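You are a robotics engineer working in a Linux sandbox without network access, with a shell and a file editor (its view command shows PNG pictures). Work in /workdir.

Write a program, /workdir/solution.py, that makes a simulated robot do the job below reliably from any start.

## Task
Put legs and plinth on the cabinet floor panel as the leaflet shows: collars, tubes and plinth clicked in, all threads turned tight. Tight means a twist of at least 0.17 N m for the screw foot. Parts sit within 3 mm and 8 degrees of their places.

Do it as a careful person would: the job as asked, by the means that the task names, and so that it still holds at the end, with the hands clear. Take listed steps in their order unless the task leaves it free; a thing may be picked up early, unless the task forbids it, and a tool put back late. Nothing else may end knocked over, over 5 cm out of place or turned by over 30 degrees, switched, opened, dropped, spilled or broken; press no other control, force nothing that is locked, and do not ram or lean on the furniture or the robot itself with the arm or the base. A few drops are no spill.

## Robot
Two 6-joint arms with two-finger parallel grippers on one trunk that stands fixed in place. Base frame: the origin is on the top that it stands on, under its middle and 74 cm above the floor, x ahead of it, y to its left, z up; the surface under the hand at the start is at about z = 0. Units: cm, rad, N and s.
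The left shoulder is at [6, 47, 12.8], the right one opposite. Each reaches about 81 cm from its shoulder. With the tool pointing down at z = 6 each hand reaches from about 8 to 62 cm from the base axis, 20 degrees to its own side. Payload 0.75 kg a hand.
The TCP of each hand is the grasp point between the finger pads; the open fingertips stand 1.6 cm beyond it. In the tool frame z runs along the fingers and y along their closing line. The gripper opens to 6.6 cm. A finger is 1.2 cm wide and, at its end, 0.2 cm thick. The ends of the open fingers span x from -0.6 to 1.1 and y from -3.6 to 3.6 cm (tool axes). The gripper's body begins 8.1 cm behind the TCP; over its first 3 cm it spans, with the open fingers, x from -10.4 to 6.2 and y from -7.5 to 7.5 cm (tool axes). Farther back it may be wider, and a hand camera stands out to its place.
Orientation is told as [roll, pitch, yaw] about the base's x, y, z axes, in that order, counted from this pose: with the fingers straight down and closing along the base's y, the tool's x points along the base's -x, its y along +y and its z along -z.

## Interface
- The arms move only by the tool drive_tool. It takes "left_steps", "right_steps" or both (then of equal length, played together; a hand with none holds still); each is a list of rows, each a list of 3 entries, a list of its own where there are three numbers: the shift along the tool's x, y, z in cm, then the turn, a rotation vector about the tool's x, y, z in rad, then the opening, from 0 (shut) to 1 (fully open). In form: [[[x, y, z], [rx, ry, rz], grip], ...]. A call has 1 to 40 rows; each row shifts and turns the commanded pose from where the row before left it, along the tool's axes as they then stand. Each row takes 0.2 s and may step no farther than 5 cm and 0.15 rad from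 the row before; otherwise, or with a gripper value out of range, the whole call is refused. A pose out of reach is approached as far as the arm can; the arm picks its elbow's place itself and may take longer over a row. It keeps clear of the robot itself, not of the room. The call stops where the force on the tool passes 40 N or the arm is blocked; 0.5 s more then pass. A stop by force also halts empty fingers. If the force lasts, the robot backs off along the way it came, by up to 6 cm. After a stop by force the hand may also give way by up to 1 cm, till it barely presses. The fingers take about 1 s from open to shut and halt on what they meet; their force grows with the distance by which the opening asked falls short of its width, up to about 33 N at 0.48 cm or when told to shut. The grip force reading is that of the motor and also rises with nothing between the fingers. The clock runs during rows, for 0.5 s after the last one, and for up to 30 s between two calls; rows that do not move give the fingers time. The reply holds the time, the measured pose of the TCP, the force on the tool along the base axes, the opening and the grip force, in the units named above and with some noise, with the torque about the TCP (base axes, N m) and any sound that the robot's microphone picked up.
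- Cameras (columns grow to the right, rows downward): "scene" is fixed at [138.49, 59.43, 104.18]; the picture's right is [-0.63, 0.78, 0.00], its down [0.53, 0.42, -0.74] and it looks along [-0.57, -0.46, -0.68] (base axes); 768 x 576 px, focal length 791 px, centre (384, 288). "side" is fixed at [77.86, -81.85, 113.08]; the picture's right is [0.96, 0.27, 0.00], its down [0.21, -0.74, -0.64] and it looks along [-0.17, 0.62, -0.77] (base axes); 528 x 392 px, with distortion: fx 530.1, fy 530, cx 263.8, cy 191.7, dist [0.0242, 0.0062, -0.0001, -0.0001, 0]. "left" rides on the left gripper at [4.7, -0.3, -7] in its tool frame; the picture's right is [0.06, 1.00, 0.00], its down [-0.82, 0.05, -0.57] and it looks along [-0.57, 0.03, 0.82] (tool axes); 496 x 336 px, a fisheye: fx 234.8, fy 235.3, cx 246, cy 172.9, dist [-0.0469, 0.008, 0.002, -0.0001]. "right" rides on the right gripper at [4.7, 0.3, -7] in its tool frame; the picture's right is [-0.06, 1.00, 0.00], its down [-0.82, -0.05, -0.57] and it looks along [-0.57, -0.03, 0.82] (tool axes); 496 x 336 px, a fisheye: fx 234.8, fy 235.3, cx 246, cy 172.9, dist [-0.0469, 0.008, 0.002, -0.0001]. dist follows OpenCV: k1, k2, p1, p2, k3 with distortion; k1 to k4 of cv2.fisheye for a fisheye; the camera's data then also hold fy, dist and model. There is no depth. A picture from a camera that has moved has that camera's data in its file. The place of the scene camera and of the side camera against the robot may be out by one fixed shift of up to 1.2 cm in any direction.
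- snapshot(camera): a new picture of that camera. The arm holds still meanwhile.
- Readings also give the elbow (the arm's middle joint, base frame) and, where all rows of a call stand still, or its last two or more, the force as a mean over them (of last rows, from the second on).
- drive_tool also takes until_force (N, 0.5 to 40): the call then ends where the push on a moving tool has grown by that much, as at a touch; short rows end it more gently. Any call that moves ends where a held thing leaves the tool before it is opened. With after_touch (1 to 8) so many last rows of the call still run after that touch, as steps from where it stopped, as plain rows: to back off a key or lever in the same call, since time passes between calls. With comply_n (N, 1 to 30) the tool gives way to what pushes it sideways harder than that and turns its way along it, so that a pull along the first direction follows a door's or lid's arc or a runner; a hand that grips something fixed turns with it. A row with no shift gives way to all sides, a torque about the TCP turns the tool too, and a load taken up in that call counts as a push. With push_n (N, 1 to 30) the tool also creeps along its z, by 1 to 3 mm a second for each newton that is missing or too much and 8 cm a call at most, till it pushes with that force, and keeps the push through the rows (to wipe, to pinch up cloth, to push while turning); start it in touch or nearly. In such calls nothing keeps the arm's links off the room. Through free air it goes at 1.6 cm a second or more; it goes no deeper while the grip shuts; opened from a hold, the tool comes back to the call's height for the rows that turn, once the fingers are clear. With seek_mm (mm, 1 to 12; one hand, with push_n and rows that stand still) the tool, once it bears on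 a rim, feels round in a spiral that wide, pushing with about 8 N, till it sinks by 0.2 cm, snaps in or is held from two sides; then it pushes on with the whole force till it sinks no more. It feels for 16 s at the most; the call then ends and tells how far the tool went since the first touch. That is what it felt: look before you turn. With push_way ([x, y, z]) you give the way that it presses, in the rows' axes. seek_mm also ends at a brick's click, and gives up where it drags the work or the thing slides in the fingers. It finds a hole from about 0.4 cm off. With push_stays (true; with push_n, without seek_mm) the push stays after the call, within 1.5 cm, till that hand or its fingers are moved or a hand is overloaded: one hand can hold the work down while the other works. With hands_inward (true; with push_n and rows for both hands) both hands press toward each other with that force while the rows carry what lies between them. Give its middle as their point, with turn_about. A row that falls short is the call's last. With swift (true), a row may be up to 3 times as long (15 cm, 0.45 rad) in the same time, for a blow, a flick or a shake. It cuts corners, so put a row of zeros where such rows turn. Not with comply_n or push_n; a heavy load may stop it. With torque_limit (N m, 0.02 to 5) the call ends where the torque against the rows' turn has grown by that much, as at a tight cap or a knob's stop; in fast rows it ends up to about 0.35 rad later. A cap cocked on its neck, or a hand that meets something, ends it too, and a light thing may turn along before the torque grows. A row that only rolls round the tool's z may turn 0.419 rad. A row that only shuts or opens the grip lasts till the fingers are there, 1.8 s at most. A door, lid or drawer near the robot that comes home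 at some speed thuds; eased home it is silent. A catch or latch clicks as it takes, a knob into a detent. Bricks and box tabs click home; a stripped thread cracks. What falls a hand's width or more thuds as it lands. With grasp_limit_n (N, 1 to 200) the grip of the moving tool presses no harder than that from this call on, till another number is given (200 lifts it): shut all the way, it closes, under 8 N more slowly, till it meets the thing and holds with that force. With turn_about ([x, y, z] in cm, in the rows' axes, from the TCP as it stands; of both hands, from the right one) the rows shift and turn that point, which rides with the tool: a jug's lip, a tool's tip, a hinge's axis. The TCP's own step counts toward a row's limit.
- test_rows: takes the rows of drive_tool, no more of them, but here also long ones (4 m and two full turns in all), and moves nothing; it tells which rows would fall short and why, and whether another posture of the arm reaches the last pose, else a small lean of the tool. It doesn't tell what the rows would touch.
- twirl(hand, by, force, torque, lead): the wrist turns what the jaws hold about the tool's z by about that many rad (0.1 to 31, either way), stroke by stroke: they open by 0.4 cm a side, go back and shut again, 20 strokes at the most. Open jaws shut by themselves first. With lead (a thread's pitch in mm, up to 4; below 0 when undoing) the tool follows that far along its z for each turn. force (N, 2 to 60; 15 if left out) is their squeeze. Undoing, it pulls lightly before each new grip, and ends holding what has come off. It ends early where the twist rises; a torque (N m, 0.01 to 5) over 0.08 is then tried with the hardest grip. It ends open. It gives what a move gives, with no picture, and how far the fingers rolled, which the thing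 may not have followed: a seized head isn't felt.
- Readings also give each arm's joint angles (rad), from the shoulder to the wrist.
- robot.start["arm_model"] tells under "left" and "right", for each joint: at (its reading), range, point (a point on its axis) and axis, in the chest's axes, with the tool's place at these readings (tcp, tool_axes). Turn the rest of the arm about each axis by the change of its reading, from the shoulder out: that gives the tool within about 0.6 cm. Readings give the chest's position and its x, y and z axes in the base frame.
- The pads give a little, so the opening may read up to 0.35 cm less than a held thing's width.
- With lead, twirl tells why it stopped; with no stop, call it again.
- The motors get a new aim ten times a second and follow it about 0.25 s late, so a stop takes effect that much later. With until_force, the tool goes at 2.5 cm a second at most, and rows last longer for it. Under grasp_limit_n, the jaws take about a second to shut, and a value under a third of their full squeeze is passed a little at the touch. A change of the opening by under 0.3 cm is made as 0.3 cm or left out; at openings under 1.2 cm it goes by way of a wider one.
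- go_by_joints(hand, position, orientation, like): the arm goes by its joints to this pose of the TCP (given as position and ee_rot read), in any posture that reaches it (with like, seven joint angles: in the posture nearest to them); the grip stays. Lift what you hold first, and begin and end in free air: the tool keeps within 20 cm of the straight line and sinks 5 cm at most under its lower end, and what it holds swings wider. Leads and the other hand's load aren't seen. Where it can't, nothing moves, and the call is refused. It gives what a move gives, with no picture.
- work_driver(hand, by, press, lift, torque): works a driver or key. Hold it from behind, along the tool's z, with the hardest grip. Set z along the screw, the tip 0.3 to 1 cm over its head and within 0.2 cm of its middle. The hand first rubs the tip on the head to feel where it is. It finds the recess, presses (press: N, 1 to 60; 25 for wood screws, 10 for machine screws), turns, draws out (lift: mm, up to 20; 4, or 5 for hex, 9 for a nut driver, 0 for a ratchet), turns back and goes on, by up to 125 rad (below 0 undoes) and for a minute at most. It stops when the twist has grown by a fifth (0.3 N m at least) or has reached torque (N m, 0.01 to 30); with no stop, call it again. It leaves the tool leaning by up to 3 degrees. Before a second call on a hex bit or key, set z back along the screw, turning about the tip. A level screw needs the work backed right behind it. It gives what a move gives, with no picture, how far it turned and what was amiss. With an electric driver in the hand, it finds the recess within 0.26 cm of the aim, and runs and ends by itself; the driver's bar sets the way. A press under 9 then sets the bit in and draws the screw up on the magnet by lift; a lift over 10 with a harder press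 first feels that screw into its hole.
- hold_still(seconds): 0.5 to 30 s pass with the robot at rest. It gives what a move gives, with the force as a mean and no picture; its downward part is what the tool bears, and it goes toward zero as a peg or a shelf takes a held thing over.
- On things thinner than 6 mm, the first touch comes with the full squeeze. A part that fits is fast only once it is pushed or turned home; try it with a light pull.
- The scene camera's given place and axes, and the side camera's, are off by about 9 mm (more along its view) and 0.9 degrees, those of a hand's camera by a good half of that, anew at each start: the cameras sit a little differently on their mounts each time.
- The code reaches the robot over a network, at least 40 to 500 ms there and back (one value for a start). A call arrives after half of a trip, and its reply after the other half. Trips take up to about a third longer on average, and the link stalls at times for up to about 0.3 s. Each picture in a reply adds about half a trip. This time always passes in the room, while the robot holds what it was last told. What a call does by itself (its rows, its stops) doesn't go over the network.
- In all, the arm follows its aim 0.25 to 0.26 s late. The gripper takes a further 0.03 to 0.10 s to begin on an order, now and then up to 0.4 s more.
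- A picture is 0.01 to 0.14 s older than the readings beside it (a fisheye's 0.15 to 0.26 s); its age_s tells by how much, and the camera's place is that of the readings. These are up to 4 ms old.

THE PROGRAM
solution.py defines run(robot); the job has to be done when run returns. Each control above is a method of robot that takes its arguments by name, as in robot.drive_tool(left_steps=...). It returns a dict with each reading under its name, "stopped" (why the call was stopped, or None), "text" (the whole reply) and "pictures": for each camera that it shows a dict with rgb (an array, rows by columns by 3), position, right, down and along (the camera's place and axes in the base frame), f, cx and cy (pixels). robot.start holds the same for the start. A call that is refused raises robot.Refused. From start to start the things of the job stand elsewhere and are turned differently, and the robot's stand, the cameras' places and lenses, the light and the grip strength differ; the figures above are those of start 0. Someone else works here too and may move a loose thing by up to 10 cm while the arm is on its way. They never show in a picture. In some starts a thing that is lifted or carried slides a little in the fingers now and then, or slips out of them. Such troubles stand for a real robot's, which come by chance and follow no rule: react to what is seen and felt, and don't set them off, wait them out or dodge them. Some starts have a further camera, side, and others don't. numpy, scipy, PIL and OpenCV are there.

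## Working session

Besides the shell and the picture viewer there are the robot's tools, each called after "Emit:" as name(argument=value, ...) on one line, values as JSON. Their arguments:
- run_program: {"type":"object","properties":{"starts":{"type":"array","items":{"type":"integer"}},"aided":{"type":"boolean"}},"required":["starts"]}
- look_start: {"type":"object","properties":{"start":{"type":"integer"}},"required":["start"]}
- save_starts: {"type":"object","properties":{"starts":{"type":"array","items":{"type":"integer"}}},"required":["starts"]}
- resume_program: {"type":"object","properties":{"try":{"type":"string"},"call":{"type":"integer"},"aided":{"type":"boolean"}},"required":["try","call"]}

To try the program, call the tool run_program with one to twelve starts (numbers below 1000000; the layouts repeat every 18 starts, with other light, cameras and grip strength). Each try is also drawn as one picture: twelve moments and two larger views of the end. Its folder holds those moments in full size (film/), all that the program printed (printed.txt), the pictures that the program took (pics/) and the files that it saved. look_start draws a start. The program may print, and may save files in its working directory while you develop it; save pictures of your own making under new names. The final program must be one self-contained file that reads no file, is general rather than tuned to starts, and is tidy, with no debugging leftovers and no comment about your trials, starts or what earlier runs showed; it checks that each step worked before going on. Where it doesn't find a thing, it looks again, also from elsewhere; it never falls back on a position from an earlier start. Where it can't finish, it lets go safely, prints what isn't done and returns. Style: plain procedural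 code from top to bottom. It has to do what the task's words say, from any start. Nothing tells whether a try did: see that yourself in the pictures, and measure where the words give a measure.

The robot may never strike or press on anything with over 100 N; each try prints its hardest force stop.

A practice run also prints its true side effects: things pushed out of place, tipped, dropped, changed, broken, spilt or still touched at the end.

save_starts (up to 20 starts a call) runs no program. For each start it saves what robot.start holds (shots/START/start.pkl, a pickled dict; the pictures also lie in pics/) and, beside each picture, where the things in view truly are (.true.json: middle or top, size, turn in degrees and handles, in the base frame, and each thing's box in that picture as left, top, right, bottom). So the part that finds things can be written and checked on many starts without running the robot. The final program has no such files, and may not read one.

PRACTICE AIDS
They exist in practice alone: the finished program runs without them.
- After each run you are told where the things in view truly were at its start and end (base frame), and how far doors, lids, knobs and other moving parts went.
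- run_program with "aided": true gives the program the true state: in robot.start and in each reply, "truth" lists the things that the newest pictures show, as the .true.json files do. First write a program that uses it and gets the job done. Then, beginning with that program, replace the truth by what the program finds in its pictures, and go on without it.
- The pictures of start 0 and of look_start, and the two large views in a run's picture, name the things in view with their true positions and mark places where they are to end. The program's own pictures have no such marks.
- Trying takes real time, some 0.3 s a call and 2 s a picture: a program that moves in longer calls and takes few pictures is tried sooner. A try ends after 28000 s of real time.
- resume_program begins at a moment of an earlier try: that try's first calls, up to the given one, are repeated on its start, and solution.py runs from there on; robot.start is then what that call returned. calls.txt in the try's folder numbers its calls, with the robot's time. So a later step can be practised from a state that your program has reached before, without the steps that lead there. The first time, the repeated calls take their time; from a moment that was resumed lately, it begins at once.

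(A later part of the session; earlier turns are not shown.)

```bash
cd /workdir/dev; cat p7_plan.py p9_job.py devtools.py e11.py
```

```text
# ---------------------------------------------------------------- choosing how to hold a part

PAD = pose([0.3, 0, 0.8])
GRIP_AT = {"collar": [0, 0, 2.9], "tube": [0, 0, 4.2], "foot": [0, 0, 3.6], "clip": [0, 0, 1.15], "plinth": [-2.2, 0, 5.3]}
GRIP_WIDTH = {"collar": 4.26, "tube": 3.33, "foot": 5.1, "clip": 4.48, "plinth": 1.2}
ROUND = ("collar", "tube", "foot")
# Over the panel's face: where a part's origin meets its seat, and where it ends.
MOUTH = {"collar": 0.0, "tube": 2.36, "clip": 8.54, "foot": 8.54, "plinth": 3.96}
HOME = {"collar": -1.0, "tube": 0.4, "clip": 2.36, "foot": 5.9, "plinth": 2.7}
SOCKET = np.array([-3.4, 0, 0])
TILTS = np.arange(0, 1.11, 0.1)
AZIMUTHS = np.radians(np.arange(0, 360, 7.5))
FULL_STRETCH = 59.6
# What one more carry weighs against an awkward grip.
DETOUR = 1.8


def opening(kind):
    return min(FULL_WIDTH, GRIP_WIDTH[kind] + 1.8)


def grasp_poses(kind, where, azimuths, tilts):
    azimuths, tilts = np.broadcast_arrays(azimuths, tilts)
    T = np.tile(pose(put(where, GRIP_AT[kind])), (azimuths.size, 1, 1))
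    T[:, :3, :3] = approach(yaw_of(where) + azimuths.ravel(), tilts.ravel())
    return (T @ inv(PAD)).reshape(azimuths.shape + (4, 4))


def least_distance(things, T, points):
    return distance(things, points @ T[:, :3, :3].transpose(0, 2, 1) + T[:, None, :3, 3]).min(1)


def hand_clearance(things, T, width):
    """For tool poses: how far the fingers' blades stay from what stands about, and the rest of the hand from everything."""
    near = [t for t in things if distance([t], T[:, :3, 3]).min() < 16]
    blades = np.vstack([BLADE_POINTS + [0, width / 2, 0], BLADE_POINTS * [1, -1, 1] - [0, width / 2, 0]])
    standing = [t for t in near if t["kind"] not in ("panel", "board") and distance([t], T[:1, :3, 3])[0] < 8]
    return np.minimum(least_distance(standing, T, blades), least_distance(near, T, hand_points(width, False)))


def grasp_costs(job, arm, part, where, rise=3.0, without=()):
    """How awkward it is to hold a part at a pose, by azimuth from its own x axis and by tilt; the hand must also rise."""
    kind, p = part["kind"], where[:3, 3]
    T = grasp_poses(kind, where, AZIMUTHS[:, None], TILTS)
    spare = FULL_STRETCH - np.maximum(stretch(arm, T), stretch(arm, T + pose(rise * UP) - np.eye(4)))
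    swing, bent = wrap(yaw_of(where) + AZIMUTHS[:, None] - bearing(arm, p)), wrist_bend(arm, T)
    ok = (spare > 0) & (np.abs(swing) < 1.25) & (bent > 0.22)
    if kind == "plinth":
        ok &= np.abs(np.cos(AZIMUTHS[:, None])) < 0.01
    cost = np.full(spare.shape, np.inf)
    if ok.any():
        things = [t for t in obstacles(job, part, *without) if "hole" not in t or np.linalg.norm(t["T"][:2, 3] - p[:2]) > 1]
        clear = hand_clearance(things, T[ok], opening(kind))
        if kind == "clip":
            lug = {"kind": "lug", "T": where, "shape": part["shape"][1:]}
            clear = np.minimum(clear, 2 * hand_clearance([lug], T[ok], GRIP_WIDTH[kind]) + 0.6)
        if kind == "plinth":
            clear = np.minimum(clear, least_distance([thing(kind, where)], T[ok], BODY_POINTS))
        cost[ok] = np.where(clear > 0.3, 1.5 * np.maximum(2.0 - clear, 0) ** 2 + 0.25 * np.maximum(3.0 - spare[ok], 0) ** 2, np.inf)
    return cost + 0.5 * swing ** 2 + 0.6 * (TILTS - 0.25) ** 2 + 15 * np.maximum(0.45 - bent, 0) ** 2


def both_hands(job, part, where, **options):
    return np.array([grasp_costs(job, job["arms"][hand], part, where, **options) for hand in HANDS])


def by_grip(kind, costs):
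    """Costs by what stays the same during a carry: the hand, the tilt and, unless the part is round, the azimuth."""
    return costs.min(-2, keepdims=True) if kind in ROUND else costs


def cheapest_carry(job, part, here, goal, there):
    """The best way to take a part to a pose, given the costs of holding it where it is and there."""
    total = here + by_grip(part["kind"], there)
    h, i, k = np.unravel_index(total.argmin(), total.shape)
    j = there[h, :, k].argmin() if part["kind"] in ROUND else i
    return {"arm": job["arms"][HANDS[h]], "part": part, "goal": goal, "cost": total.min(),
            "tilt": TILTS[k], "from": AZIMUTHS[i], "to": AZIMUTHS[j]}


def loose_parts(job, kind=None):
    return [t for t in job["things"] if t["kind"] in GRIP_AT and kind in (None, t["kind"]) and "hole" not in t]


def free_spots(job, part, points):
    """The poses, at those of the points, where a part can stand apart from the others."""
    P = footing(job, points)
    others = [dict(t, shape=t["shape"][3:]) if t is job["board"] else t for t in obstacles(job, part, job["panel"])]
    free = np.min([distance(others, P + h * UP) for h in (0.5, 3.5)], 0) > 4.5
    return [pose(p, part["T"][:3, :3]) for p in P[free]]


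def spots_on_panel(job, part):
    points = np.array([(x, y, 0) for x in np.arange(-7.5, 6, 2.0) for y in np.arange(-9, 6.1, 2.0)])
    return free_spots(job, part, put(job["panel"]["T"], points[np.linalg.norm(points[:, None] - HOLES, axis=2).min(1) > 5]))


def spots_aside(job, part):
    """Free poses on the mat beside the panel, and on the table beside the board."""
    points = [(x, side * y, 0) for x in np.arange(-16, 9, 4.0) for y in (26, 31, 36.5, 44.5) for side in (-1, 1)]
    return free_spots(job, part, put(job["board"]["T"], points))


def relays(job, part, at_goal):
    """Stops on the panel where a part can change hands or be gripped anew, each with its costs up to the goal."""
    stops = []
    for spot in spots_on_panel(job, part):
        at_spot = both_hands(job, part, spot)
        for steps in [0] if part["kind"] in ROUND else range(len(AZIMUTHS)):
            costs = np.roll(at_spot, -steps, 1)
            stops.append((nudged(spot, np.r_[0, 0, 0, UP * steps * AZIMUTHS[1]]), costs + DETOUR + (costs + by_grip(part["kind"], at_goal)).min()))
    return stops


def plan_clearing(job, parts, onward, to_beat):
    """The carry that takes a neighbour out of the way of one of the parts, if that brings the whole cost under `to_beat`."""
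    options = []
    for count in (1, 2):
        for part in parts:
            near = [t for t in loose_parts(job) if t["kind"] in KIT and t is not part and not apart(t["T"][:3, 3], [part], 14)]
            for others in itertools.combinations(near, count):
                after = (both_hands(job, part, part["T"], without=others) + onward).min() + count * DETOUR
                if after < to_beat:
                    costs = [both_hands(job, other, other["T"]).min() for other in others]
                    options.append((after + min(costs), part, others, others[np.argmin(costs)]))
        if np.isfinite(min([to_beat] + [option[0] for option in options])):
            break
    cost, part, others, other = min(options, key=lambda option: option[0], default=(np.inf, None, None, None))
    if not cost < to_beat:
        return None
    source, here, carries = other["T"], both_hands(job, other, other["T"]), []
    for spot in spots_aside(job, other):
        there = both_hands(job, other, spot)
        carry = cheapest_carry(job, other, here, spot, there)
        if carry["cost"] < to_beat:
            other["T"] = spot
            carry["cost"] += (both_hands(job, part, part["T"], without=[t for t in others if t is not other]) + onward).min()
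            carry["cost"] += 0.3 * sum(min((both_hands(job, t, t["T"]) + onward).min(), 8) for t in parts if t is not part)
            carry["cost"] += 0.3 * np.minimum(there.min((0, 1))[::3], 3).sum()
            other["T"] = source
            carries.append(carry)
    return min((carry for carry in carries if np.isfinite(carry["cost"])), key=lambda carry: carry["cost"], default=None)


def next_carry(job, parts, goal):
    """The next carry on the way of one of the parts to the goal: there, to a stop on the panel, or of a neighbour."""
    if not parts:
        raise Setback("a part is not to be found")
    kind = parts[0]["kind"]
    at_goal = both_hands(job, parts[0], goal, rise=MOUTH[kind] - HOME[kind] + 1)
    heres = [both_hands(job, part, part["T"]) for part in parts]
    stops = [(goal, at_goal)]
    if (np.array(heres) + by_grip(kind, at_goal)).min() > DETOUR and kind != "plinth":
        stops += relays(job, parts[0], at_goal)
    carry = min((cheapest_carry(job, part, here, *stop) for part, here in zip(parts, heres) for stop in stops), key=lambda c: c["cost"])
    onward = np.min([by_grip(kind, costs) for _, costs in stops], 0)
    if carry["cost"] > onward.min() + DETOUR:
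        carry = plan_clearing(job, parts, onward, carry["cost"]) or carry
    if not np.isfinite(carry["cost"]):
        raise Setback(f"no hand can take a {kind} to its place")
    return dict(carry, last=carry["goal"] is goal)


# ---------------------------------------------------------------- the job

# The leaflet's steps; within a step the holes come in the order that leaves the hands most room.
STEPS = ([("collar", hole) for hole in (3, 2, 1, 0)] + [("tube", hole) for hole in (3, 1, 2, 0)] + [("clip", hole) for hole in (0, 2)]
         + [("foot", hole) for hole in (1, 0, 3, 2)] + [("plinth", 0)])
# Rounds of places over a hand's own half of the board, and tilts, to look from.
LOOKOUTS = [[((-6, 12, 17), 0.45), ((-16, 32, 20), 0.05)], [((-7, 32, 19), 0.4), ((-17, 14, 20), 0.1)], [((-12, 21, 18), 0.5), ((-19, 43, 19), 0.1)]]


def fixed_cameras(job):
    return [camera for camera in job["robot"].start["pictures"] if camera not in HANDS]


def measure_mounts(job):
    """Find where each hand's camera sits; where the fingers do not stand out from the room, try against another background."""
    for hand, arm in job["arms"].items():
        fits = [fit_mount(picture(job["robot"].start["pictures"][hand]), arm["told_mount"], arm["width"])]
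        if fits[0][1] < 0.7:
            park(job, arm)
            fits.append(fit_mount(snapshot(job, hand), arm["told_mount"], arm["width"]))
        arm["mount"] = max(fits, key=lambda f: f[1])[0]
        trace("mount", arm, [round(f[1], 2) for f in fits])


def locate_kit(job):
    """Find the board with the panel and the plinth: by a fixed camera, or else by any camera once the arms are out of the way."""
    for n, camera in enumerate(fixed_cameras(job) * 2 + list(HANDS)):
        if n == len(fixed_cameras(job)):
            for arm in job["arms"].values():
                park(job, arm)
        things = find_kit(snapshot(job, camera))
        if things:
            job["things"], (job["panel"], job["board"], job["plinth"]) = things, things
            job["panel"]["spread"], job["plinth"]["spread"], job["panel_at_first"] = level(0.2, 0.01), level(0.2, 0.005), things[0]["T"]
            job["kept_clear"] = [{"kind": "leaflet", "T": job["board"]["T"], "shape": LEAFLET_ROOM}]
            return
    raise Setback("the panel is not to be seen")


def look_over(job, arm, lookouts):
    """The views of a hand's camera from some places over its half of the board."""
    board, views = job["board"]["T"], []
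    side = np.sign(put(inv(board), arm["model"]["points"][1])[1])
    make_way(job, arm)
    arm["grip"] = 1.0
    for place, tilt in lookouts:
        p = put(board, np.array(place) * [1, side, 1])
        travel(job, arm, above(arm, pose(p, approach(bearing(arm, p), tilt)), 0), 3)
        try:
            views.append(look(job, arm))
        except Setback as trouble:
            print(f"Looking from elsewhere, as {trouble}.")
    park(job, arm)
    return views


def survey(job):
    """Find all loose parts afresh, from more and more places for as long as one is missing."""
    job["things"] = [t for t in job["things"] if t["kind"] not in KIT or "hole" in t]
    job["panel"]["spread"] = level(1.0, 0.04)
    views = []
    for lookouts in LOOKOUTS:
        look_from_afar(job, "scene")
        views += [view for arm in job["arms"].values() for view in look_over(job, arm, lookouts)]
        views += [look_from_afar(job, camera) for camera in fixed_cameras(job)[:1 if lookouts is LOOKOUTS[0] else None]]
        find_parts(job, views)
        if not any(missing(job, kind) for kind in KIT):
            return


def get_clear(job):
    """Put back what a hand still holds, and take both hands up and away."""
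    for arm in job["arms"].values():
        if arm["parked"]:
            continue
        if arm["held"] is not None and arm["width"] > 0.6:
            try:
                rise(job, arm, max(1, job["panel"]["T"][2, 3] + 11 - arm["held"]["T"][2, 3]) if arm["held"]["kind"] != "plinth" else 3)
                set_down(job, arm["way_back"])
            except Setback as trouble:
                print(f"Letting go here, as {trouble}.")
        if arm["held"] is not None:
            arm["held"]["held"], arm["held"] = False, None
        if arm["grip"] == 0 and arm["width"] > 0.6:
            set_grip(job, arm, arm["width"] + 1.8)
        rise(job, arm, max(1, 17 - tool_pose(arm)[2, 3]))
        park(job, arm)


def is_done(job, kind, hole):
    part = part_in(job, kind, hole)
    return part is not None and (kind != "foot" or "tight" in part)


def do_step(job, kind, hole):
    """Carry out one step; after a setback, get clear, look at everything again and have another go."""
    for attempt in range(5):
        try:
            if attempt:
                get_clear(job)
            if attempt or not known_parts(job):
                survey(job)
            if part_in(job, kind, hole) is None:
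                trace("step", None, job, f"{kind}{hole}")
                fit_part(job, kind, hole)
            if kind == "foot":
                screw_down(job, part_in(job, kind, hole))
            return
        except (Setback, job["robot"].Refused) as trouble:
            print(f"Setback: {trouble}.")
    raise Setback(f"a {kind} could not be fitted")


def run(robot):
    job = {"robot": robot, "snaps": 0, "things": [], "kept_clear": [], "arms": {hand: new_arm(robot.start, hand) for hand in HANDS}}
    try:
        locate_kit(job)
        measure_mounts(job)
        for kind, hole in STEPS:
            do_step(job, kind, hole)
    except Setback as trouble:
        print(f"Stopping, as {trouble}.")
    get_clear(job)
    undone = [kind if kind == "plinth" else f"{kind} {hole + 1}" for kind, hole in STEPS if not is_done(job, kind, hole)]
    print("Not done: " + ", ".join(undone) + "." if undone else "Legs and plinth are fitted.")

# ---- development only
import pickle, os, time
np.set_printoptions(precision=2, suppress=True, linewidth=200)
import builtins
def print(*a):
    with open("log.txt", "a") as f: builtins.print(*a, file=f)
LOG = {"checkpoints": True, "n": 0, "t": 0, "verbose": 1, "calls": 0}
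def overlay(pic,C,things,used=None,s=2):
    im=cv2.resize((255*(pic['rgb'][...,::-1]/255.)**.75).astype('u1'),None,fx=s,fy=s,interpolation=cv2.INTER_CUBIC).copy()
    used=[k for k,t in enumerate(things) if t['kind']!='finger'] if used is None else used
    e=visible_edges(pic,C,things,used)
    if len(e['uv'])==0: return im
    off,f=find_edges(pic,e,2)
    for uv,o,ff in zip(e['uv'],off,f):
        cv2.rectangle(im,tuple(np.floor((uv+.5)*s-.5).astype(int)),tuple(np.floor((uv+.5)*s+.5).astype(int)),(0,255,0) if ff and abs(o)<1 else (0,0,255),-1)
    return im
def sixs(g): return f"{g[:3]} {np.round(np.degrees(g[3:]),1)}"
def trace(what, arm, *a):
    if what in ("look", "refit"):
        pic, C, things, seen, g = a
        LOG["n"] += 1
        os.makedirs("ov", exist_ok=True)
        cv2.imwrite(f"ov/{LOG['n']:03d}_{what}.jpg", overlay(pic, C, things))
        pickle.dump(({k: v for k, v in pic.items() if k != "image"}, C, [{k: v for k, v in t.items() if k != "shape"} for t in things],
                     {k: v for k, v in arm.items() if k != "held"} if arm else None), open(f"ov/{LOG['n']:03d}.pkl", "wb"))
        print(f"  {what} #{LOG['n']} t={LOG['t']} seen {seen.sum(0).round()} change {sixs(g)} gain {pic['gain'].mean():.2f}")
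    elif what == "drive":
        r = a[0]; LOG["t"] = r["t"]
        extra = [l for l in r["text"].split("\n") if not l.startswith(("left_", "right_", "chest", "t:", "left joints", "right joints", "stop"))]
        if extra or r["stopped"] or LOG["verbose"] > 1:
            print("  drive t", r["t"], tool_pose(arm)[:3, 3], "F", r[arm["hand"] + "_ft_force"], "w", arm["width"], (r["stopped"] or "")[:90], extra)
    elif what == "checkpoint":
        if LOG.get("checkpoints") and a[1].endswith("_0"):
            a[0]["carry"] = a[2]; checkpoint(a[0], a[1])
    elif what == "carry":
        c = a[0]; print(f"CARRY t={LOG['t']}", arm["hand"], c["part"]["kind"], c["part"]["T"][:3, 3], "->", c["goal"][:3, 3], {k: round(float(c[k]), 2) for k in ("cost", "tilt", "from", "to")})
    elif what == "trim":
        if LOG["verbose"]: print("    trim", sixs(a[0]))
    elif what == "step":
        checkpoint(a[0], "before_" + a[1])
    else:
        print(" ", what, *a)
def true_world():
    K=pose([59.2,5.5,2.7])
    w=[thing('panel',K),thing('board',K)]
    for p in [(66.7,-20.5),(58.9,-29.5),(51.1,-20.5),(43.3,-29.5)]: w.append(thing('collar',pose([*p,.9])))
    for p in [(66.7,-29.5),(58.9,-20.5),(51.1,-29.5),(43.3,-20.5)]: w.append(thing('tube',pose([*p,.9])))
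    for p in [(52.5,31.7),(43.8,31.7),(52.5,40.7),(43.8,40.7)]: w.append(thing('foot',pose([*p,.9])))
    for p in [(64.5,31.7),(64.5,40.7)]: w.append(thing('clip',pose([*p,.9])))
    w.append(thing('plinth',pose([44.1,5.5,3.6])))
    return w
def truth(job, kind=None, cam="scene"):
    r = job["robot"].snapshot(camera=cam)
    for t in r.get("truth", []):
        if kind is None or kind in t["name"]: print("   TRUTH", t["name"], t["centre"], "yaw", t["yaw"], "tilt", t["tilt"])
def checkpoint(job, name):
    r = job["robot"].hold_still(seconds=0.5); note(job, r)
    while os.path.exists(f"cp_{name}.pkl"): name += "x"
    pickle.dump({k: v for k, v in job.items() if k != "robot"}, open(f"cp_{name}.pkl", "wb"))
    print("CHECKPOINT", name, "t", r["t"])
def restore(robot, path):
    job = pickle.load(open(path, "rb")); job["robot"] = robot
    for t in job["things"]: t["shape"] = SHAPES[t["kind"]]; t["T"] = frame(t["T"][:3, 3], t["T"][:3, :3].T)
    note(job, robot.start)
    return job

def dev_job(robot):
    job = {"robot": robot, "snaps": 0, "arms": {h: new_arm(robot.start, h) for h in HANDS}, "things": true_world()}
    K = job["things"][0]["T"]
    job["kept_clear"] = [{"kind": "leaflet", "T": K, "shape": [box((-55, x), (-26, 26), (-3, z), ROOM) for x, z in ((-24.5, 6), (-30, 15), (-36, 24))]}]
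    for arm in job["arms"].values():
        arm["mount"], share = fit_mount(picture(robot.start["pictures"][arm["hand"]]), arm["mount"], arm["width"])
    return job
def warm_up(job):
    job["panel"], job["board"] = job["things"][:2]
    for hand, s in (("left", 1), ("right", -1)):
        arm = job["arms"][hand]
        for p, t in (([52, 14 * s, 18], .5), ([44, 5.5 + 28 * s, 22], 0.1)):
            travel(job, arm, pose(p, approach(bearing(arm, p), t)), 2); look(job, arm)
        park(job, arm)
    for t in job["things"]:
        if t["kind"] != "board": t["spread"] = level(0.15, 1e-3 if t["kind"] in ROUND else 0.01)
NAMES = {"collar": ("leg collar", 1.68), "tube": ("leg tube", 4.07), "foot": ("screw foot", 2.0), "clip": ("plinth clip", .8)}
def survey_by_truth(job):
    seen = job["robot"].snapshot(camera="scene")["truth"]
    for kind, (name, h) in NAMES.items():
        true = [t for t in seen if t["name"] == name]
        mine = [t for t in job["things"] if t["kind"] == kind]
        def mid(m): return put(m["T"], [-1.0 * (kind == "clip"), 0, h])
        while true and mine:
            t, m = min(((t, m) for t in true for m in mine), key=lambda p: np.linalg.norm(mid(p[1]) - p[0]["centre"]))
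            true = [x for x in true if x is not t]; mine = [x for x in mine if x is not m]
            d = np.array(t["centre"]) - mid(m)
            if np.linalg.norm(d) > .6 or t["tilt"] > 8:
                print("   MOVED", kind, mid(m), t["centre"], "yaw", t["yaw"], "tilt", t["tilt"])
                if t["tilt"] > 8: return False
                if "hole" not in m:
                    m["T"] = pose(np.array(t["centre"]) - [-1.0 * (kind == "clip"), 0, h]); m["spread"] = level(.3, 1e-3 if kind in ROUND else .1)
    return True
def dev_recover(job):
    for arm in job["arms"].values():
        if arm["parked"]: continue
        print("   recover: width", arm["width"], "at", tool_pose(arm)[:3, 3])
        if arm["held"] is not None:
            arm["held"]["held"] = False; arm["held"] = None
        set_grip(job, arm, max(arm["width"] + 1.5, 5)); rise(job, arm, 6); park(job, arm)
    return survey_by_truth(job)
_clear = get_clear
def get_clear(job):
    truth_moved(job); _clear(job)
def truth_moved(job):
    r = job["robot"].snapshot(camera="scene")
    LOG["n"] += 1; cv2.imwrite(f"ov/{LOG['n']:03d}_setback.jpg", r["pictures"]["scene"]["rgb"][..., ::-1])
    print("   TRUTH", "; ".join(f"{t['name'].split()[-1]} {t['centre']} y{t['yaw']:.0f}" + (f" TILT {t['tilt']}" if t["tilt"] else "") for t in r.get("truth", [])))
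_let_go = let_go
def let_go(job, arm):
    if arm["held"]["kind"] == "plinth" and arm["held"]["T"][2, 3] > 5:
        q = arm["q"]; rise(job, arm, 1.2); truth(job, "plinth"); follow(job, arm, [q], 1); bear_down(job, arm, q, arm["held"]["T"][:3, 3], 5); truth(job, "plinth")
    _let_go(job, arm)
```

```bash
cd /workdir/dev; cat p8_steps.py
```

```text
# ---------------------------------------------------------------- taking and setting down

# Where a part is tried on its seat in turn: away from the shoulder, and across.
PECKS = 0.22 * np.array([(0, 0, 0), (-1, 0, 0), (1, 0, 0), (0, 1, 0), (0, -1, 0), (0, 0, 0), (-1.8, 0, 0), (-1, 1, 0), (-1, -1, 0), (1, 1, 0), (1, -1, 0)])


def above(arm, T, height):
    """T raised by a height, and drawn toward the shoulder as far as the arm's reach asks for."""
    T = shifted(T, height * UP)
    a = bearing(arm, T[:3, 3])
    return shifted(T, -max(0, stretch(arm, T) - FULL_STRETCH) * 1.1 * np.array([np.cos(a), np.sin(a), 0]))


def rise(job, arm, height):
    """Lift the hand straight up, as nearly as the arm can."""
    qs = [arm["q"]]
    for h in np.linspace(0, height, int(height) + 2)[1:]:
        qs.append(inverse(arm["real"], above(arm, tool_pose(arm), h), qs[-1])[0])
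    follow(job, arm, qs[1:])


def park(job, arm):
    p = arm["model"]["points"][1] * [1, 0.78, 0] + [35, 0, 24]
    travel(job, arm, pose(p, approach(bearing(arm, p), 0)), 0)
    arm["parked"] = True


def make_way(job, arm):
    for other in job["arms"].values():
        if other is not arm and not other["parked"]:
            park(job, other)
    arm["parked"] = False


def look_for(job, arm, part):
    if not shows(look(job, arm), part):
        raise Setback(f"a {part['kind']} is not where it was seen")


def grips(arm, kind):
    return abs(arm["width"] - GRIP_WIDTH[kind] + 0.1) < 0.4


def check_hold(arm):
    if arm["width"] < 0.6:
        raise Setback(f"a {arm['held']['kind']} has slipped out of the {arm['hand']} hand")


def take(job, carry):
    """Come down on a part with open fingers, grip it and lift it."""
    arm, part, azimuth, tilt = carry["arm"], carry["part"], carry["from"], carry["tilt"]
    kind = part["kind"]
    make_way(job, arm)
    arm["grip"] = opening(kind) / FULL_WIDTH
    travel(job, arm, above(arm, grasp_poses(kind, part["T"], azimuth, tilt), 6))
    look_for(job, arm, part)
    for height in (3, 0):
        follow(job, arm, line_to(arm, above(arm, grasp_poses(kind, part["T"], azimuth, tilt), height)), 1)
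        look_for(job, arm, part)
    trim(job, arm, PAD, grasp_poses(kind, part["T"], azimuth, tilt) @ PAD, np.array([0.2, 0.2, 0.2, 0.025, 0.025, 0.04]))
    set_grip(job, arm, 0, 1, grasp_limit_n=200)
    if not grips(arm, kind):
        raise Setback(f"the {arm['hand']} hand has no proper hold of a {kind}")
    arm["held"], arm["in_hand"], part["held"] = part, centred(kind, inv(tool_pose(arm)) @ part["T"]), True
    arm["way_back"] = dict(carry, goal=part["T"], to=azimuth)
    trace("took", arm, kind, arm["width"], part["seen"], arm["in_hand"][:3, 3])
    rise(job, arm, 4)
    check_hold(arm)


def let_go(job, arm):
    part = arm["held"]
    bear_down(job, arm, arm["q"], part["T"][:3, 3], 0, 0)
    arm["held"], part["held"] = None, False
    set_grip(job, arm, opening(part["kind"]))


def turned_to_suit(carry, goal):
    """The goal of a round part turned about its axis, so that the hand gets there from the planned side."""
    if carry["part"]["kind"] not in ROUND:
        return goal
    along = inv(carry["arm"]["in_hand"])[:3, 1]
    return pose(goal[:3, 3], rot(UP * (yaw_of(goal) + carry["to"] + np.pi / 2 - np.arctan2(along[1], along[0]))))


def bring_over(job, carry, goal, height):
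    """Bring the held part to a height over a pose, and look at it there."""
    arm = carry["arm"]
    travel(job, arm, above(arm, turned_to_suit(carry, goal) @ inv(arm["in_hand"]), height))
    check_hold(arm)
    look_at_held(job, arm)


def land(job, arm, goal, allowed, depth):
    """Line the held part up over a pose and lower it by the shoulder, to a depth under it if nothing is in the way."""
    follow(job, arm, line_to(arm, shifted(goal @ inv(arm["in_hand"]), 0.8 * UP)), 1)
    trim(job, arm, arm["in_hand"], goal, allowed, True)
    weight, friction = slack(arm, arm["q"])
    aim = arm["aim"].copy()
    aim[1] = (lowered_to(arm, arm["in_hand"], goal[2, 3] - depth) + weight + friction)[1] + 0.005
    arm["way"][1] = 1
    drive(job, arm, [aim], 1, 0.2)
    trace("landed", arm, arm["held"]["kind"], gap(arm["held"]["T"], goal))
    check_hold(arm)


def set_down(job, carry):
    """Stand the held part on a free spot."""
    arm, part = carry["arm"], carry["part"]
    bring_over(job, carry, carry["goal"], 3)
    goal = turned_to_suit(carry, carry["goal"])
    land(job, arm, goal, np.array([0.4, 0.4, 0.4, 0.025, 0.025, 0.05]), 0.3)
    for _ in range(2):
        if part["T"][2, 3] > goal[2, 3] + 0.2:
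            drive(job, arm, [arm["aim"] + 0.01 * SHOULDER], 2)
    let_go(job, arm)
    part["T"] = pose(np.r_[part["T"][:2, 3], goal[2, 3]], rot(UP * yaw_of(part["T"])))
    part["spread"] = level(0.3, 1e-3 if part["kind"] in ROUND else 0.04)
    rise(job, arm, 4)


# ---------------------------------------------------------------- putting parts in their seats

def seat(job, kind, hole, height=None):
    """Where a part belongs, or that pose at another height over the panel."""
    panel = job["panel"]["T"]
    height = HOME[kind] if height is None else height
    if kind != "plinth":
        return panel @ pose(HOLES[hole] + height * UP)
    a, b = (put(inv(panel) @ part_in(job, "clip", h)["T"], SOCKET) for h in (0, 2))
    return panel @ pose(np.r_[(a + b)[:2] / 2, height], rot(UP * np.arctan2(a[0] - b[0], b[1] - a[1])))


def part_in(job, kind, hole):
    return next((t for t in job["things"] if t["kind"] == kind and t.get("hole") == hole), None)


def unsettle_panel(job):
    job["panel"]["spread"] = job["panel"]["spread"] + level(0.25, 0.015)


def press_home(job, arm, goal, clicks):
    """Press the held part down harder and harder, till the job's count of clicks has passed `clicks`.

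    The elbow's aim is eased so that the force that is read stays upright."""
    hand = arm["hand"]
    reply = bear_down(job, arm, solve(arm, goal @ inv(arm["in_hand"])), goal[:3, 3], 4, 2)
    out = np.array([np.cos(bearing(arm, goal[:3, 3])), np.sin(bearing(arm, goal[:3, 3])), 0])
    for force in (9, 14, 19, 23, 26, 29, 31, 33, 35, 36, 37, 37, 37):
        if job["snaps"] > clicks or reply["stopped"]:
            break
        read = np.array(reply[hand + "_mean force"])
        trace("press", arm, gap(arm["held"]["T"], goal)[:3], read)
        J = slopes_at(arm, arm["q"], arm["in_hand"])[1]
        torque = -J[2] * np.clip(force - read[2], -3, 7) + 0.7 * (out @ J[:3]) * (read @ out) * [0, 1, 1, 0, 0, 0]
        reply = drive(job, arm, [arm["aim"] + torque / 100 / STIFFNESS], 3)
    trace("pressed", arm, job["snaps"] - clicks, gap(arm["held"]["T"], goal)[:3], reply.get(hand + "_mean force"))


def put_in(job, carry, hole):
    """Lead the held part into its seat, peck by peck, and take it as far down as it goes."""
    arm, part = carry["arm"], carry["part"]
    kind = part["kind"]
    allowed = np.array([0.08, 0.08, 0.08, 0.02, 0.02, 0.1 if kind in ROUND else 0.015])
    if kind == "plinth":
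        allowed[3:] = 0.01, 0.02, 0.004
    clicks = job["snaps"]
    for n, peck in enumerate(PECKS):
        bring_over(job, carry, seat(job, kind, hole, MOUTH[kind]), 2 if n else 3)
        trace("checkpoint", arm, job, f"{kind}{hole}_{n}", carry)
        entry = turned_to_suit(carry, seat(job, kind, hole, MOUTH[kind]))
        land(job, arm, shifted(entry, rot(UP * bearing(arm, entry[:3, 3])) @ peck), allowed, 0.6)
        unsettle_panel(job)
        for _ in range(2):
            if part["T"][2, 3] > entry[2, 3] - 0.45:
                reply = drive(job, arm, [arm["aim"] - 0.04 * slopes_at(arm, arm["q"], arm["in_hand"])[1][2] / STIFFNESS], 2)
                trace("pushed", arm, gap(part["T"], entry), reply[arm["hand"] + "_ft_force"])
        if part["T"][2, 3] < entry[2, 3] - 0.42:
            goal = turned_to_suit(carry, seat(job, kind, hole, HOME[kind] + THREAD * (kind == "foot")))
            follow(job, arm, line_to(arm, goal @ inv(arm["in_hand"]), 0.5), 1)
            trace("lowered", arm, gap(part["T"], goal))
            if kind in ("clip", "foot"):
                bear_down(job, arm, solve(arm, goal @ inv(arm["in_hand"])), goal[:3, 3], 2)
                trace("lowered", arm, gap(part["T"], goal))
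                if part["T"][2, 3] < goal[2, 3] + 0.35:
                    return goal
            else:
                press_home(job, arm, goal, clicks)
                bear_down(job, arm, arm["q"], goal[:3, 3], 0)
        if job["snaps"] > clicks and kind not in ("clip", "foot"):
            return turned_to_suit(carry, seat(job, kind, hole))
        bear_down(job, arm, arm["q"], entry[:3, 3], 0, 0)
        rise(job, arm, entry[2, 3] + 1.5 - part["T"][2, 3])
    raise Setback(f"a {kind} does not go into its seat")


def straighten_clip(job, arm, hole):
    """Turn the held clip on its tube till its lug points at the plinth's edge."""
    clip = arm["held"]
    for _ in range(3):
        look_at_held(job, arm)
        off = wrap(yaw_of(job["panel"]["T"]) - yaw_of(clip["T"]))
        trace("clip off", arm, np.degrees(off), gap(clip["T"], seat(job, "clip", hole)))
        if abs(off) < 0.012:
            break
        trim(job, arm, arm["in_hand"], nudged(clip["T"], np.r_[0, 0, 0, UP * off]), np.array([0.1, 0.1, 0.1, 0.02, 0.02, 0.006]), tries=3)


def fit_part(job, kind, hole):
    """Bring a loose part of a kind to a hole's leg, by as many carries as it takes, and leave it in its seat."""
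    for _ in range(6):
        carry = next_carry(job, loose_parts(job, kind), seat(job, kind, hole))
        arm, part = carry["arm"], carry["part"]
        trace("carry", arm, carry)
        take(job, carry)
        if not carry["last"]:
            set_down(job, carry)
            continue
        goal = put_in(job, carry, hole)
        if kind == "clip":
            straighten_clip(job, arm, hole)
        let_go(job, arm)
        part["T"], part["hole"] = pose(seat(job, kind, hole)[:3, 3] * [1, 1, 0] + goal[2, 3] * UP, rot(UP * yaw_of(part["T"]))), hole
        if kind == "clip":
            refit(look(job, arm), part, covariance([0.03, 0.03, 0.1], [1e-3, 1e-3, 0.05]))
            trace("clip is", arm, gap(part["T"], seat(job, "clip", hole)))
        return rise(job, arm, 4 + (MOUTH[kind] - HOME[kind]) * (kind == "clip"))
    raise Setback(f"a {kind} does not get to its place")


# ---------------------------------------------------------------- screwing a foot down

THREAD = 0.9
PITCH = 0.3
TIGHT = 0.23
LIGHT_SQUEEZE = 6
TIGHT_SQUEEZES = (14, 14, 14, 17, 17, 20, 23)


def plan_strokes(job, foot):
    """The arm, the tilt and the azimuths, falling, of the longest stroke round a foot that stays clear and within reach."""
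    options = []
    for arm in job["arms"].values():
        cost = np.maximum(grasp_costs(job, arm, foot, foot["T"], 0), grasp_costs(job, arm, foot, shifted(foot["T"], -THREAD * UP), 0))
        first = int(round((bearing(arm, foot["T"][:3, 3]) - yaw_of(foot["T"])) / AZIMUTHS[1])) + 8
        order = np.arange(first, first - 17, -1)
        for tilt, costs in zip(TILTS, cost[order % len(AZIMUTHS)].T):
            options += [(b - a - 1.5 * costs[a:b].max(), arm, tilt, order[a:b] * AZIMUTHS[1])
                        for a in range(14) for b in range(a + 4, 18) if costs[a:b].max() < 2.6]
    if not options:
        raise Setback("no hand can turn a foot")
    return max(options, key=lambda o: o[0])[1:]


def turn(job, arm, poses, squeezes):
    """Make a stroke through the tool's poses with each squeeze, from and back to their middle; no squeeze is an idle stroke.

    Returns the twist that was read at the end of each."""
    middle, qs, twists = len(poses) // 2, [arm["q"]] * len(poses), []
    for order in (range(middle, -1, -1), range(middle, len(poses))):
        q = arm["q"]
        for i in order:
            qs[i] = q = solve(arm, poses[i], q)
    back = [arm["q"]] + qs[middle::-1]
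    for squeeze in squeezes:
        rows = swing(arm, back, 1.0) + swing(arm, qs, float(squeeze == 0))
        reply = play(job, arm, rows + rows_through(arm, [], 1), grasp_limit_n=max(squeeze, 1))
        trace("stroke", arm, squeeze, arm["width"], reply[arm["hand"] + "_moment"], gap(poses[-1], tool_pose(arm))[:3])
        if reply["stopped"] or (squeeze and not grips(arm, "foot")):
            raise Setback("the fingers have no hold of a foot")
        twists.append(reply[arm["hand"] + "_moment"][2])
        back = qs[::-1]
    play(job, arm, swing(arm, qs[middle:][::-1], 1.0) + rows_through(arm, [], 1))
    return twists


def swing(arm, qs, grip):
    """The rows that set the grip and then go through the given joint angles."""
    arm["grip"] = grip
    return rows_through(arm, [], 1) + rows_through(arm, leading_aims(arm, qs), 0, 1.3)


def stroke_poses(job, foot, azimuths, tilt, lower):
    """The tool's poses round a foot, drawn a little toward where its leg first stood, so that the panel does not creep."""
    pull = (put(job["panel_at_first"], HOLES[foot["hole"]]) - foot["T"][:3, 3]) * [1, 1, 0]
    pull *= min(1, 0.35 / (np.linalg.norm(pull) + 1e-9))
    return grasp_poses("foot", shifted(foot["T"], pull - (0.15 + lower) * UP), azimuths, tilt)


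def height_left(job, arm, foot, fall=0.0):
    """Look at a foot in its tube, which may have sunk by about `fall`: how far it still has to go down."""
    unsettle_panel(job)
    foot["T"] = shifted(foot["T"], -0.7 * fall * UP)
    refit(look(job, arm), foot, covariance([0.03, 0.03, 0.25], 1e-3), (14, 9, 6, 4, 3, 2, 2))
    home = seat(job, "foot", foot["hole"])[:3, 3]
    foot["T"] = pose(np.r_[home[:2], foot["T"][2, 3]], foot["T"][:3, :3])
    trace("height", arm, round(foot["T"][2, 3] - home[2], 3), "panel", job["panel"]["T"][:2, 3] - job["panel_at_first"][:2, 3], round(np.degrees(yaw_of(job["panel"]["T"]) - yaw_of(job["panel_at_first"])), 1))
    return foot["T"][2, 3] - home[2]


def screw_down(job, foot):
    """Run a foot down its thread with a light squeeze, then tighten it by short strokes under which the fingers slip."""
    arm, tilt, azimuths = plan_strokes(job, foot)
    trace("strokes", arm, arm["hand"], tilt, wrap(azimuths[[0, -1]] + yaw_of(foot["T"])))
    middle = len(azimuths) // 2
    make_way(job, arm)
    arm["grip"] = 1.0
    travel(job, arm, above(arm, grasp_poses("foot", foot["T"], azimuths[middle], tilt), 3))
    height = height_left(job, arm, foot)
    follow(job, arm, line_to(arm, stroke_poses(job, foot, azimuths[middle], tilt, 0)))
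    fall = PITCH * (azimuths[0] - azimuths[-1]) / (2 * np.pi)
    for _ in range(12):
        if height < 0.05:
            break
        count = int(min(height, 0.2) / fall) + 1
        turn(job, arm, stroke_poses(job, foot, azimuths, tilt, count * fall / 2), [LIGHT_SQUEEZE] * count)
        before, height = height, height_left(job, arm, foot, min(count * fall, height))
        if height < 0.25 and before - height < 0.3 * count * fall:
            break
    short = azimuths[max(middle - 3, 0):middle + 3]
    for squeeze in TIGHT_SQUEEZES:
        idle, *twists = turn(job, arm, stroke_poses(job, foot, short, tilt, 0), [0, squeeze, squeeze])
        height = height_left(job, arm, foot)
        trace("tight", arm, squeeze, np.array(twists) - idle)
        if min(twists) - idle > TIGHT and height < 0.25:
            foot["tight"] = True
            return rise(job, arm, 4)
    raise Setback("a foot does not get tight")
```

```bash
cd /workdir/runs; ls 022_start0 | head -30; for s in 0 13 7; do echo == $s; grep -n "TRUTH" 022_start$s/log.txt | tail -8 | cut -c1-600; done; cat 022_start0/printed.txt | tail -40
```

```text
calls.txt
cp_before_clip0.pkl
cp_before_clip2.pkl
cp_before_collar0.pkl
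cp_before_collar1.pkl
cp_before_collar2.pkl
cp_before_collar3.pkl
cp_before_foot0.pkl
cp_before_foot0x.pkl
cp_before_foot0xx.pkl
cp_before_foot1.pkl
cp_before_foot2.pkl
cp_before_foot3.pkl
cp_before_plinth0.pkl
cp_before_plinth0x.pkl
cp_before_plinth0xx.pkl
cp_before_tube0.pkl
cp_before_tube1.pkl
cp_before_tube2.pkl
cp_before_tube3.pkl
cp_clip0_0.pkl
cp_clip2_0.pkl
cp_collar0_0.pkl
cp_collar1_0.pkl
cp_collar2_0.pkl
cp_collar3_0.pkl
cp_foot0_0.pkl
cp_foot1_0.pkl
cp_foot2_0.pkl
cp_foot3_0.pkl
== 0
840:   TRUTH clip [53.3, -7.9, 5.9] y91; clip [52.3, 19.0, 5.9] y96; collar [63.8, -7.5, 3.4] y123; tube [62.8, 19.5, 7.2] y169; foot [53.3, 19.1, 10.6] y78; collar [53.3, 19.1, 3.4] y97; tube [53.3, 19.1, 7.2] y130; foot [62.8, 19.5, 10.6] y131; collar [54.3, -7.8, 3.4] y62; tube [63.8, -7.5, 7.2] y78; foot [54.3, -7.8, 10.6] y87; collar [62.8, 19.5, 3.4] y109; tube [54.3, -7.8, 7.2] y93; foot [63.8, -7.5, 10.6] y88; plinth [42.9, 5.5, 5.5] y90; board [55.0, 5.5, 1.6] y90
877:   TRUTH plinth clip [53.0, -7.7, 6.3] yaw 92.0 tilt 1
878:   TRUTH plinth clip [51.9, 19.3, 6.3] yaw 91.0 tilt 1
879:   TRUTH plinth [48.9, 5.7, 7.8] yaw 93.0 tilt 1
880:   TRUTH plinth clip [53.1, -7.8, 5.9] yaw 92.0 tilt 0
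881:   TRUTH plinth clip [51.9, 19.1, 5.9] yaw 92.0 tilt 0
882:   TRUTH plinth [48.9, 5.5, 7.3] yaw 93.0 tilt 0
883:   TRUTH clip [53.1, -7.8, 5.9] y92; clip [51.9, 19.1, 5.9] y92; collar [63.5, -7.4, 3.4] y123; tube [62.4, 19.6, 7.2] y170; foot [52.9, 19.2, 10.6] y78; collar [52.9, 19.2, 3.4] y98; tube [52.9, 19.2, 7.2] y130; foot [62.4, 19.6, 10.6] y131; collar [54.0, -7.8, 3.4] y62; tube [63.5, -7.4, 7.2] y78; foot [54.0, -7.8, 10.6] y87; collar [62.4, 19.6, 3.4] y109; tube [54.0, -7.8, 7.2] y93; foot [63.5, -7.4, 10.6] y88; plinth [48.9, 5.5, 7.3] y93; board [55.0, 5.5, 1.6] y90
== 13
583:   TRUTH clip [52.6, 18.9, 5.9] y88; clip [51.2, -8.0, 5.9] y86; collar [61.7, -8.6, 3.4] y118; tube [61.7, -8.6, 7.2] y80; foot [52.6, 31.7, 3.0] y90; collar [53.5, 18.9, 3.4] y127; tube [52.2, -8.1, 7.2] y80; foot [63.0, 18.4, 10.6] y86; collar [52.2, -8.1, 3.4] y58; tube [63.0, 18.4, 7.2] y149; foot [61.7, -8.6, 10.6] y66; collar [63.0, 18.4, 3.4] y106; tube [53.5, 18.9, 7.2] y117; foot [52.2, -8.1, 10.6] y87; plinth [42.9, 5.5, 5.5] y90; panel [56.4, 5.2, 1.8] y87
691:   TRUTH plinth clip [53.5, 19.5, 6.1] yaw 87.0 tilt 1
692:   TRUTH plinth clip [51.1, -7.4, 6.1] yaw 86.0 tilt 1
693:   TRUTH plinth [48.7, 6.3, 7.5] yaw 85.0 tilt 1
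694:   TRUTH plinth clip [53.4, 19.4, 5.9] yaw 87.0 tilt 0
695:   TRUTH plinth clip [51.2, -7.5, 5.9] yaw 86.0 tilt 0
696:   TRUTH plinth [48.7, 6.2, 7.3] yaw 86.0 tilt 0
697:   TRUTH clip [53.4, 19.4, 5.9] y87; clip [51.2, -7.5, 5.9] y86; collar [61.7, -8.4, 3.4] y116; tube [61.7, -8.4, 7.2] y78; foot [54.4, 19.3, 10.6] y12; collar [54.4, 19.3, 3.4] y125; tube [52.2, -7.6, 7.2] y78; foot [63.9, 18.5, 10.6] y84; collar [52.2, -7.6, 3.4] y56; tube [63.9, 18.5, 7.2] y147; foot [61.7, -8.4, 10.6] y65; collar [63.9, 18.5, 3.4] y104; tube [54.4, 19.3, 7.2] y115; foot [52.2, -7.6, 10.6] y85; plinth [48.7, 6.2, 7.3] y86; board [55.1, 5.5, 1.6] y90
== 7
459:   TRUTH clip [49.9, -9.7, 5.9] y81; clip [53.7, 16.9, 5.9] y82; collar [54.7, 16.7, 3.4] y151; tube [64.1, 15.4, 7.2] y151; foot [52.5, 31.7, 3.0] y90; collar [60.3, -11.3, 3.4] y122; tube [60.3, -11.3, 7.2] y74; foot [43.8, 31.7, 3.0] y90; collar [50.9, -10.0, 3.4] y89; tube [50.9, -10.0, 7.2] y98; foot [60.3, -11.3, 10.6] y61; collar [64.1, 15.4, 3.4] y105; tube [54.7, 16.7, 7.2] y112; foot [43.8, 40.7, 3.0] y90; plinth [42.9, 5.5, 5.5] y90; panel [56.3, 2.9, 1.8] y82
679:   TRUTH plinth clip [49.0, -11.6, 6.1] yaw 79.0 tilt 1
680:   TRUTH plinth clip [54.5, 14.8, 6.1] yaw 78.0 tilt 1
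681:   TRUTH plinth [48.3, 2.4, 7.5] yaw 79.0 tilt 1
682:   TRUTH plinth clip [49.0, -11.7, 5.9] yaw 79.0 tilt 0
683:   TRUTH plinth clip [54.5, 14.7, 5.9] yaw 78.0 tilt 0
684:   TRUTH plinth [48.2, 2.3, 7.3] yaw 79.0 tilt 0
685:   TRUTH clip [49.0, -11.7, 5.9] y78; clip [54.5, 14.7, 5.9] y78; collar [55.5, 14.5, 3.4] y148; tube [64.8, 12.6, 7.2] y147; foot [55.5, 14.5, 10.6] y71; collar [59.2, -13.9, 3.4] y118; tube [59.2, -13.9, 7.2] y70; foot [64.8, 12.6, 10.6] y109; collar [49.9, -11.9, 3.4] y86; tube [49.9, -11.9, 7.2] y94; foot [59.2, -13.9, 10.6] y57; collar [64.8, 12.6, 3.4] y101; tube [55.5, 14.5, 7.2] y109; foot [49.9, -11.9, 10.6] y63; plinth [48.2, 2.3, 7.3] y79; panel [56.2, 0.6, 1.8] y78
```

```bash
cd /workdir/runs; grep -n -E "strokes|stroke |height|tight|Setback|CARRY.*foot" 022_start10/log.txt | cut -c1-220 | head -120
```

```text
396:CARRY t=771.2 left foot [52.02 39.74  0.9 ] -> [55.33  3.47  2.71] {'cost': 3.57, 'tilt': 0.5, 'from': 6.15, 'to': 5.63}
410:CARRY t=806.8 right foot [55.29  3.33  2.71] -> [65.01 -8.91  8.6 ] {'cost': 1.56, 'tilt': 0.9, 'from': 1.05, 'to': 0.65}
429:  strokes right 1.0 [1.18 0.53]
432:  height 0.895 panel [-0.13 -0.12] 0.1
433:  stroke 6 5.12 [-0.06, 0.27, -0.02] [-0.25 -0.08 -0.07]
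434:  stroke 6 5.08 [0.36, -0.26, 0.1] [-0.18 -0.02 -0.07]
435:  stroke 6 5.04 [0.34, -0.26, 0.12] [-0.28 -0.08 -0.14]
436:  stroke 6 5.04 [0.38, -0.28, 0.07] [-0.23 -0.04  0.02]
437:  stroke 6 4.93 [0.37, -0.28, 0.1] [-0.28 -0.04  0.04]
438:  stroke 6 4.77 [0.09, 0.2, 0.0] [-0.34  0.01  0.08]
439:  stroke 6 4.71 [0.06, 0.21, 0.04] [-0.47  0.12 -0.11]
442:  height 0.725 panel [-0.48 -0.71] -0.9
443:  stroke 6 4.84 [0.25, -0.25, 0.06] [-0.34 -0.03  0.12]
444:  stroke 6 4.78 [0.32, -0.29, 0.12] [-0.38  0.02  0.  ]
445:  stroke 6 4.71 [0.42, -0.24, 0.16] [-0.37  0.1  -0.07]
446:  stroke 6 4.64 [0.42, -0.24, 0.15] [-0.41  0.2  -0.09]
447:  stroke 6 4.54 [0.11, 0.02, 0.06] [-0.47  0.31 -0.01]
448:Setback: the fingers have no hold of a foot.
459:  strokes right 0.8 [ 1.25 -0.06]
462:  height 0.689 panel [-1.32 -1.72] -3.9
463:  stroke 6 5.04 [0.33, -0.15, 0.29] [-0.61  0.31  0.07]
464:  stroke 6 4.91 [0.2, -0.2, 0.28] [-0.76  0.52  0.31]
465:  stroke 6 4.78 [0.04, 0.06, 0.02] [-0.85  0.71  0.24]
466:  stroke 6 4.65 [0.29, -0.2, 0.34] [-1.03  1.05  0.13]
469:  height 0.304 panel [-1.56 -2.  ] -4.7
470:  stroke 6 4.77 [0.23, -0.14, 0.36] [-0.93  0.88 -0.01]
471:  stroke 6 4.68 [0.33, -0.19, 0.35] [-1.12  1.17  0.23]
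472:  stroke 6 4.64 [0.34, -0.21, 0.37] [-1.18  1.4   0.16]
473:  stroke 6 4.39 [-0.24, 0.45, -0.13] [-1.57  1.67  0.04]
474:Setback: the fingers have no hold of a foot.
485:  strokes right 0.7000000000000001 [ 1.21 -0.1 ]
488:  height 0.283 panel [-2.28 -3.03] -7.0
489:  stroke 6 5.12 [0.07, -0.03, 0.25] [-0.51  0.15 -0.28]
490:  stroke 6 5.1 [0.23, -0.17, 0.31] [-0.6   0.18 -0.24]
491:  stroke 6 5.11 [0.21, -0.14, 0.32] [-0.47  0.16 -0.2 ]
492:  stroke 6 5.1 [0.25, -0.19, 0.37] [-0.64  0.22 -0.18]
495:  height 0.096 panel [-2.16 -3.01] -6.4
496:  stroke 6 5.08 [0.25, -0.16, 0.35] [-0.66  0.25 -0.19]
497:  stroke 6 5.1 [0.27, -0.2, 0.34] [-0.57  0.27 -0.16]
500:  height 0.038 panel [-2.03 -3.08] -6.1
501:  stroke 0 6.6 [0.26, -0.26, 0.1] [-0.51  0.06 -0.26]
502:  stroke 14 4.62 [0.17, 0.02, 0.34] [-0.56  0.08 -0.18]
503:  stroke 14 3.64 [0.12, -0.01, 0.16] [-0.89  0.32 -0.55]
504:Setback: the fingers have no hold of a foot.
515:  strokes right 0.7000000000000001 [ 1.42 -0.28]
518:  height 0.04 panel [-3.01 -3.81] -8.8
519:  stroke 0 6.6 [0.27, -0.21, 0.13] [-0.57 -0.09 -0.32]
520:  stroke 14 4.62 [0.22, -0.27, 0.48] [-0.78  0.04 -0.29]
521:  stroke 14 4.52 [0.45, -0.29, 0.59] [-0.87  0.17 -0.33]
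522:Setback: the fingers have no hold of a foot.
533:  strokes right 0.7000000000000001 [ 1.4 -0.3]
536:  height 0.033 panel [-3.46 -4.21] -10.4
537:  stroke 0 6.6 [0.3, -0.2, 0.14] [-0.61 -0.13 -0.23]
538:  stroke 14 5.01 [0.31, -0.28, 0.58] [-0.69 -0.01 -0.34]
539:  stroke 14 4.95 [0.34, -0.25, 0.66] [-0.77  0.08 -0.26]
542:  height 0.027 panel [-3.42 -4.32] -10.6
543:  tight 14 [0.44 0.52]
545:CARRY t=1320.2 left foot [43.33 39.61  0.9 ] -> [ 49.77 -12.42   8.6 ] {'cost': 1.15, 'tilt': 1.0, 'from': 5.63, 'to': 5.37}
```

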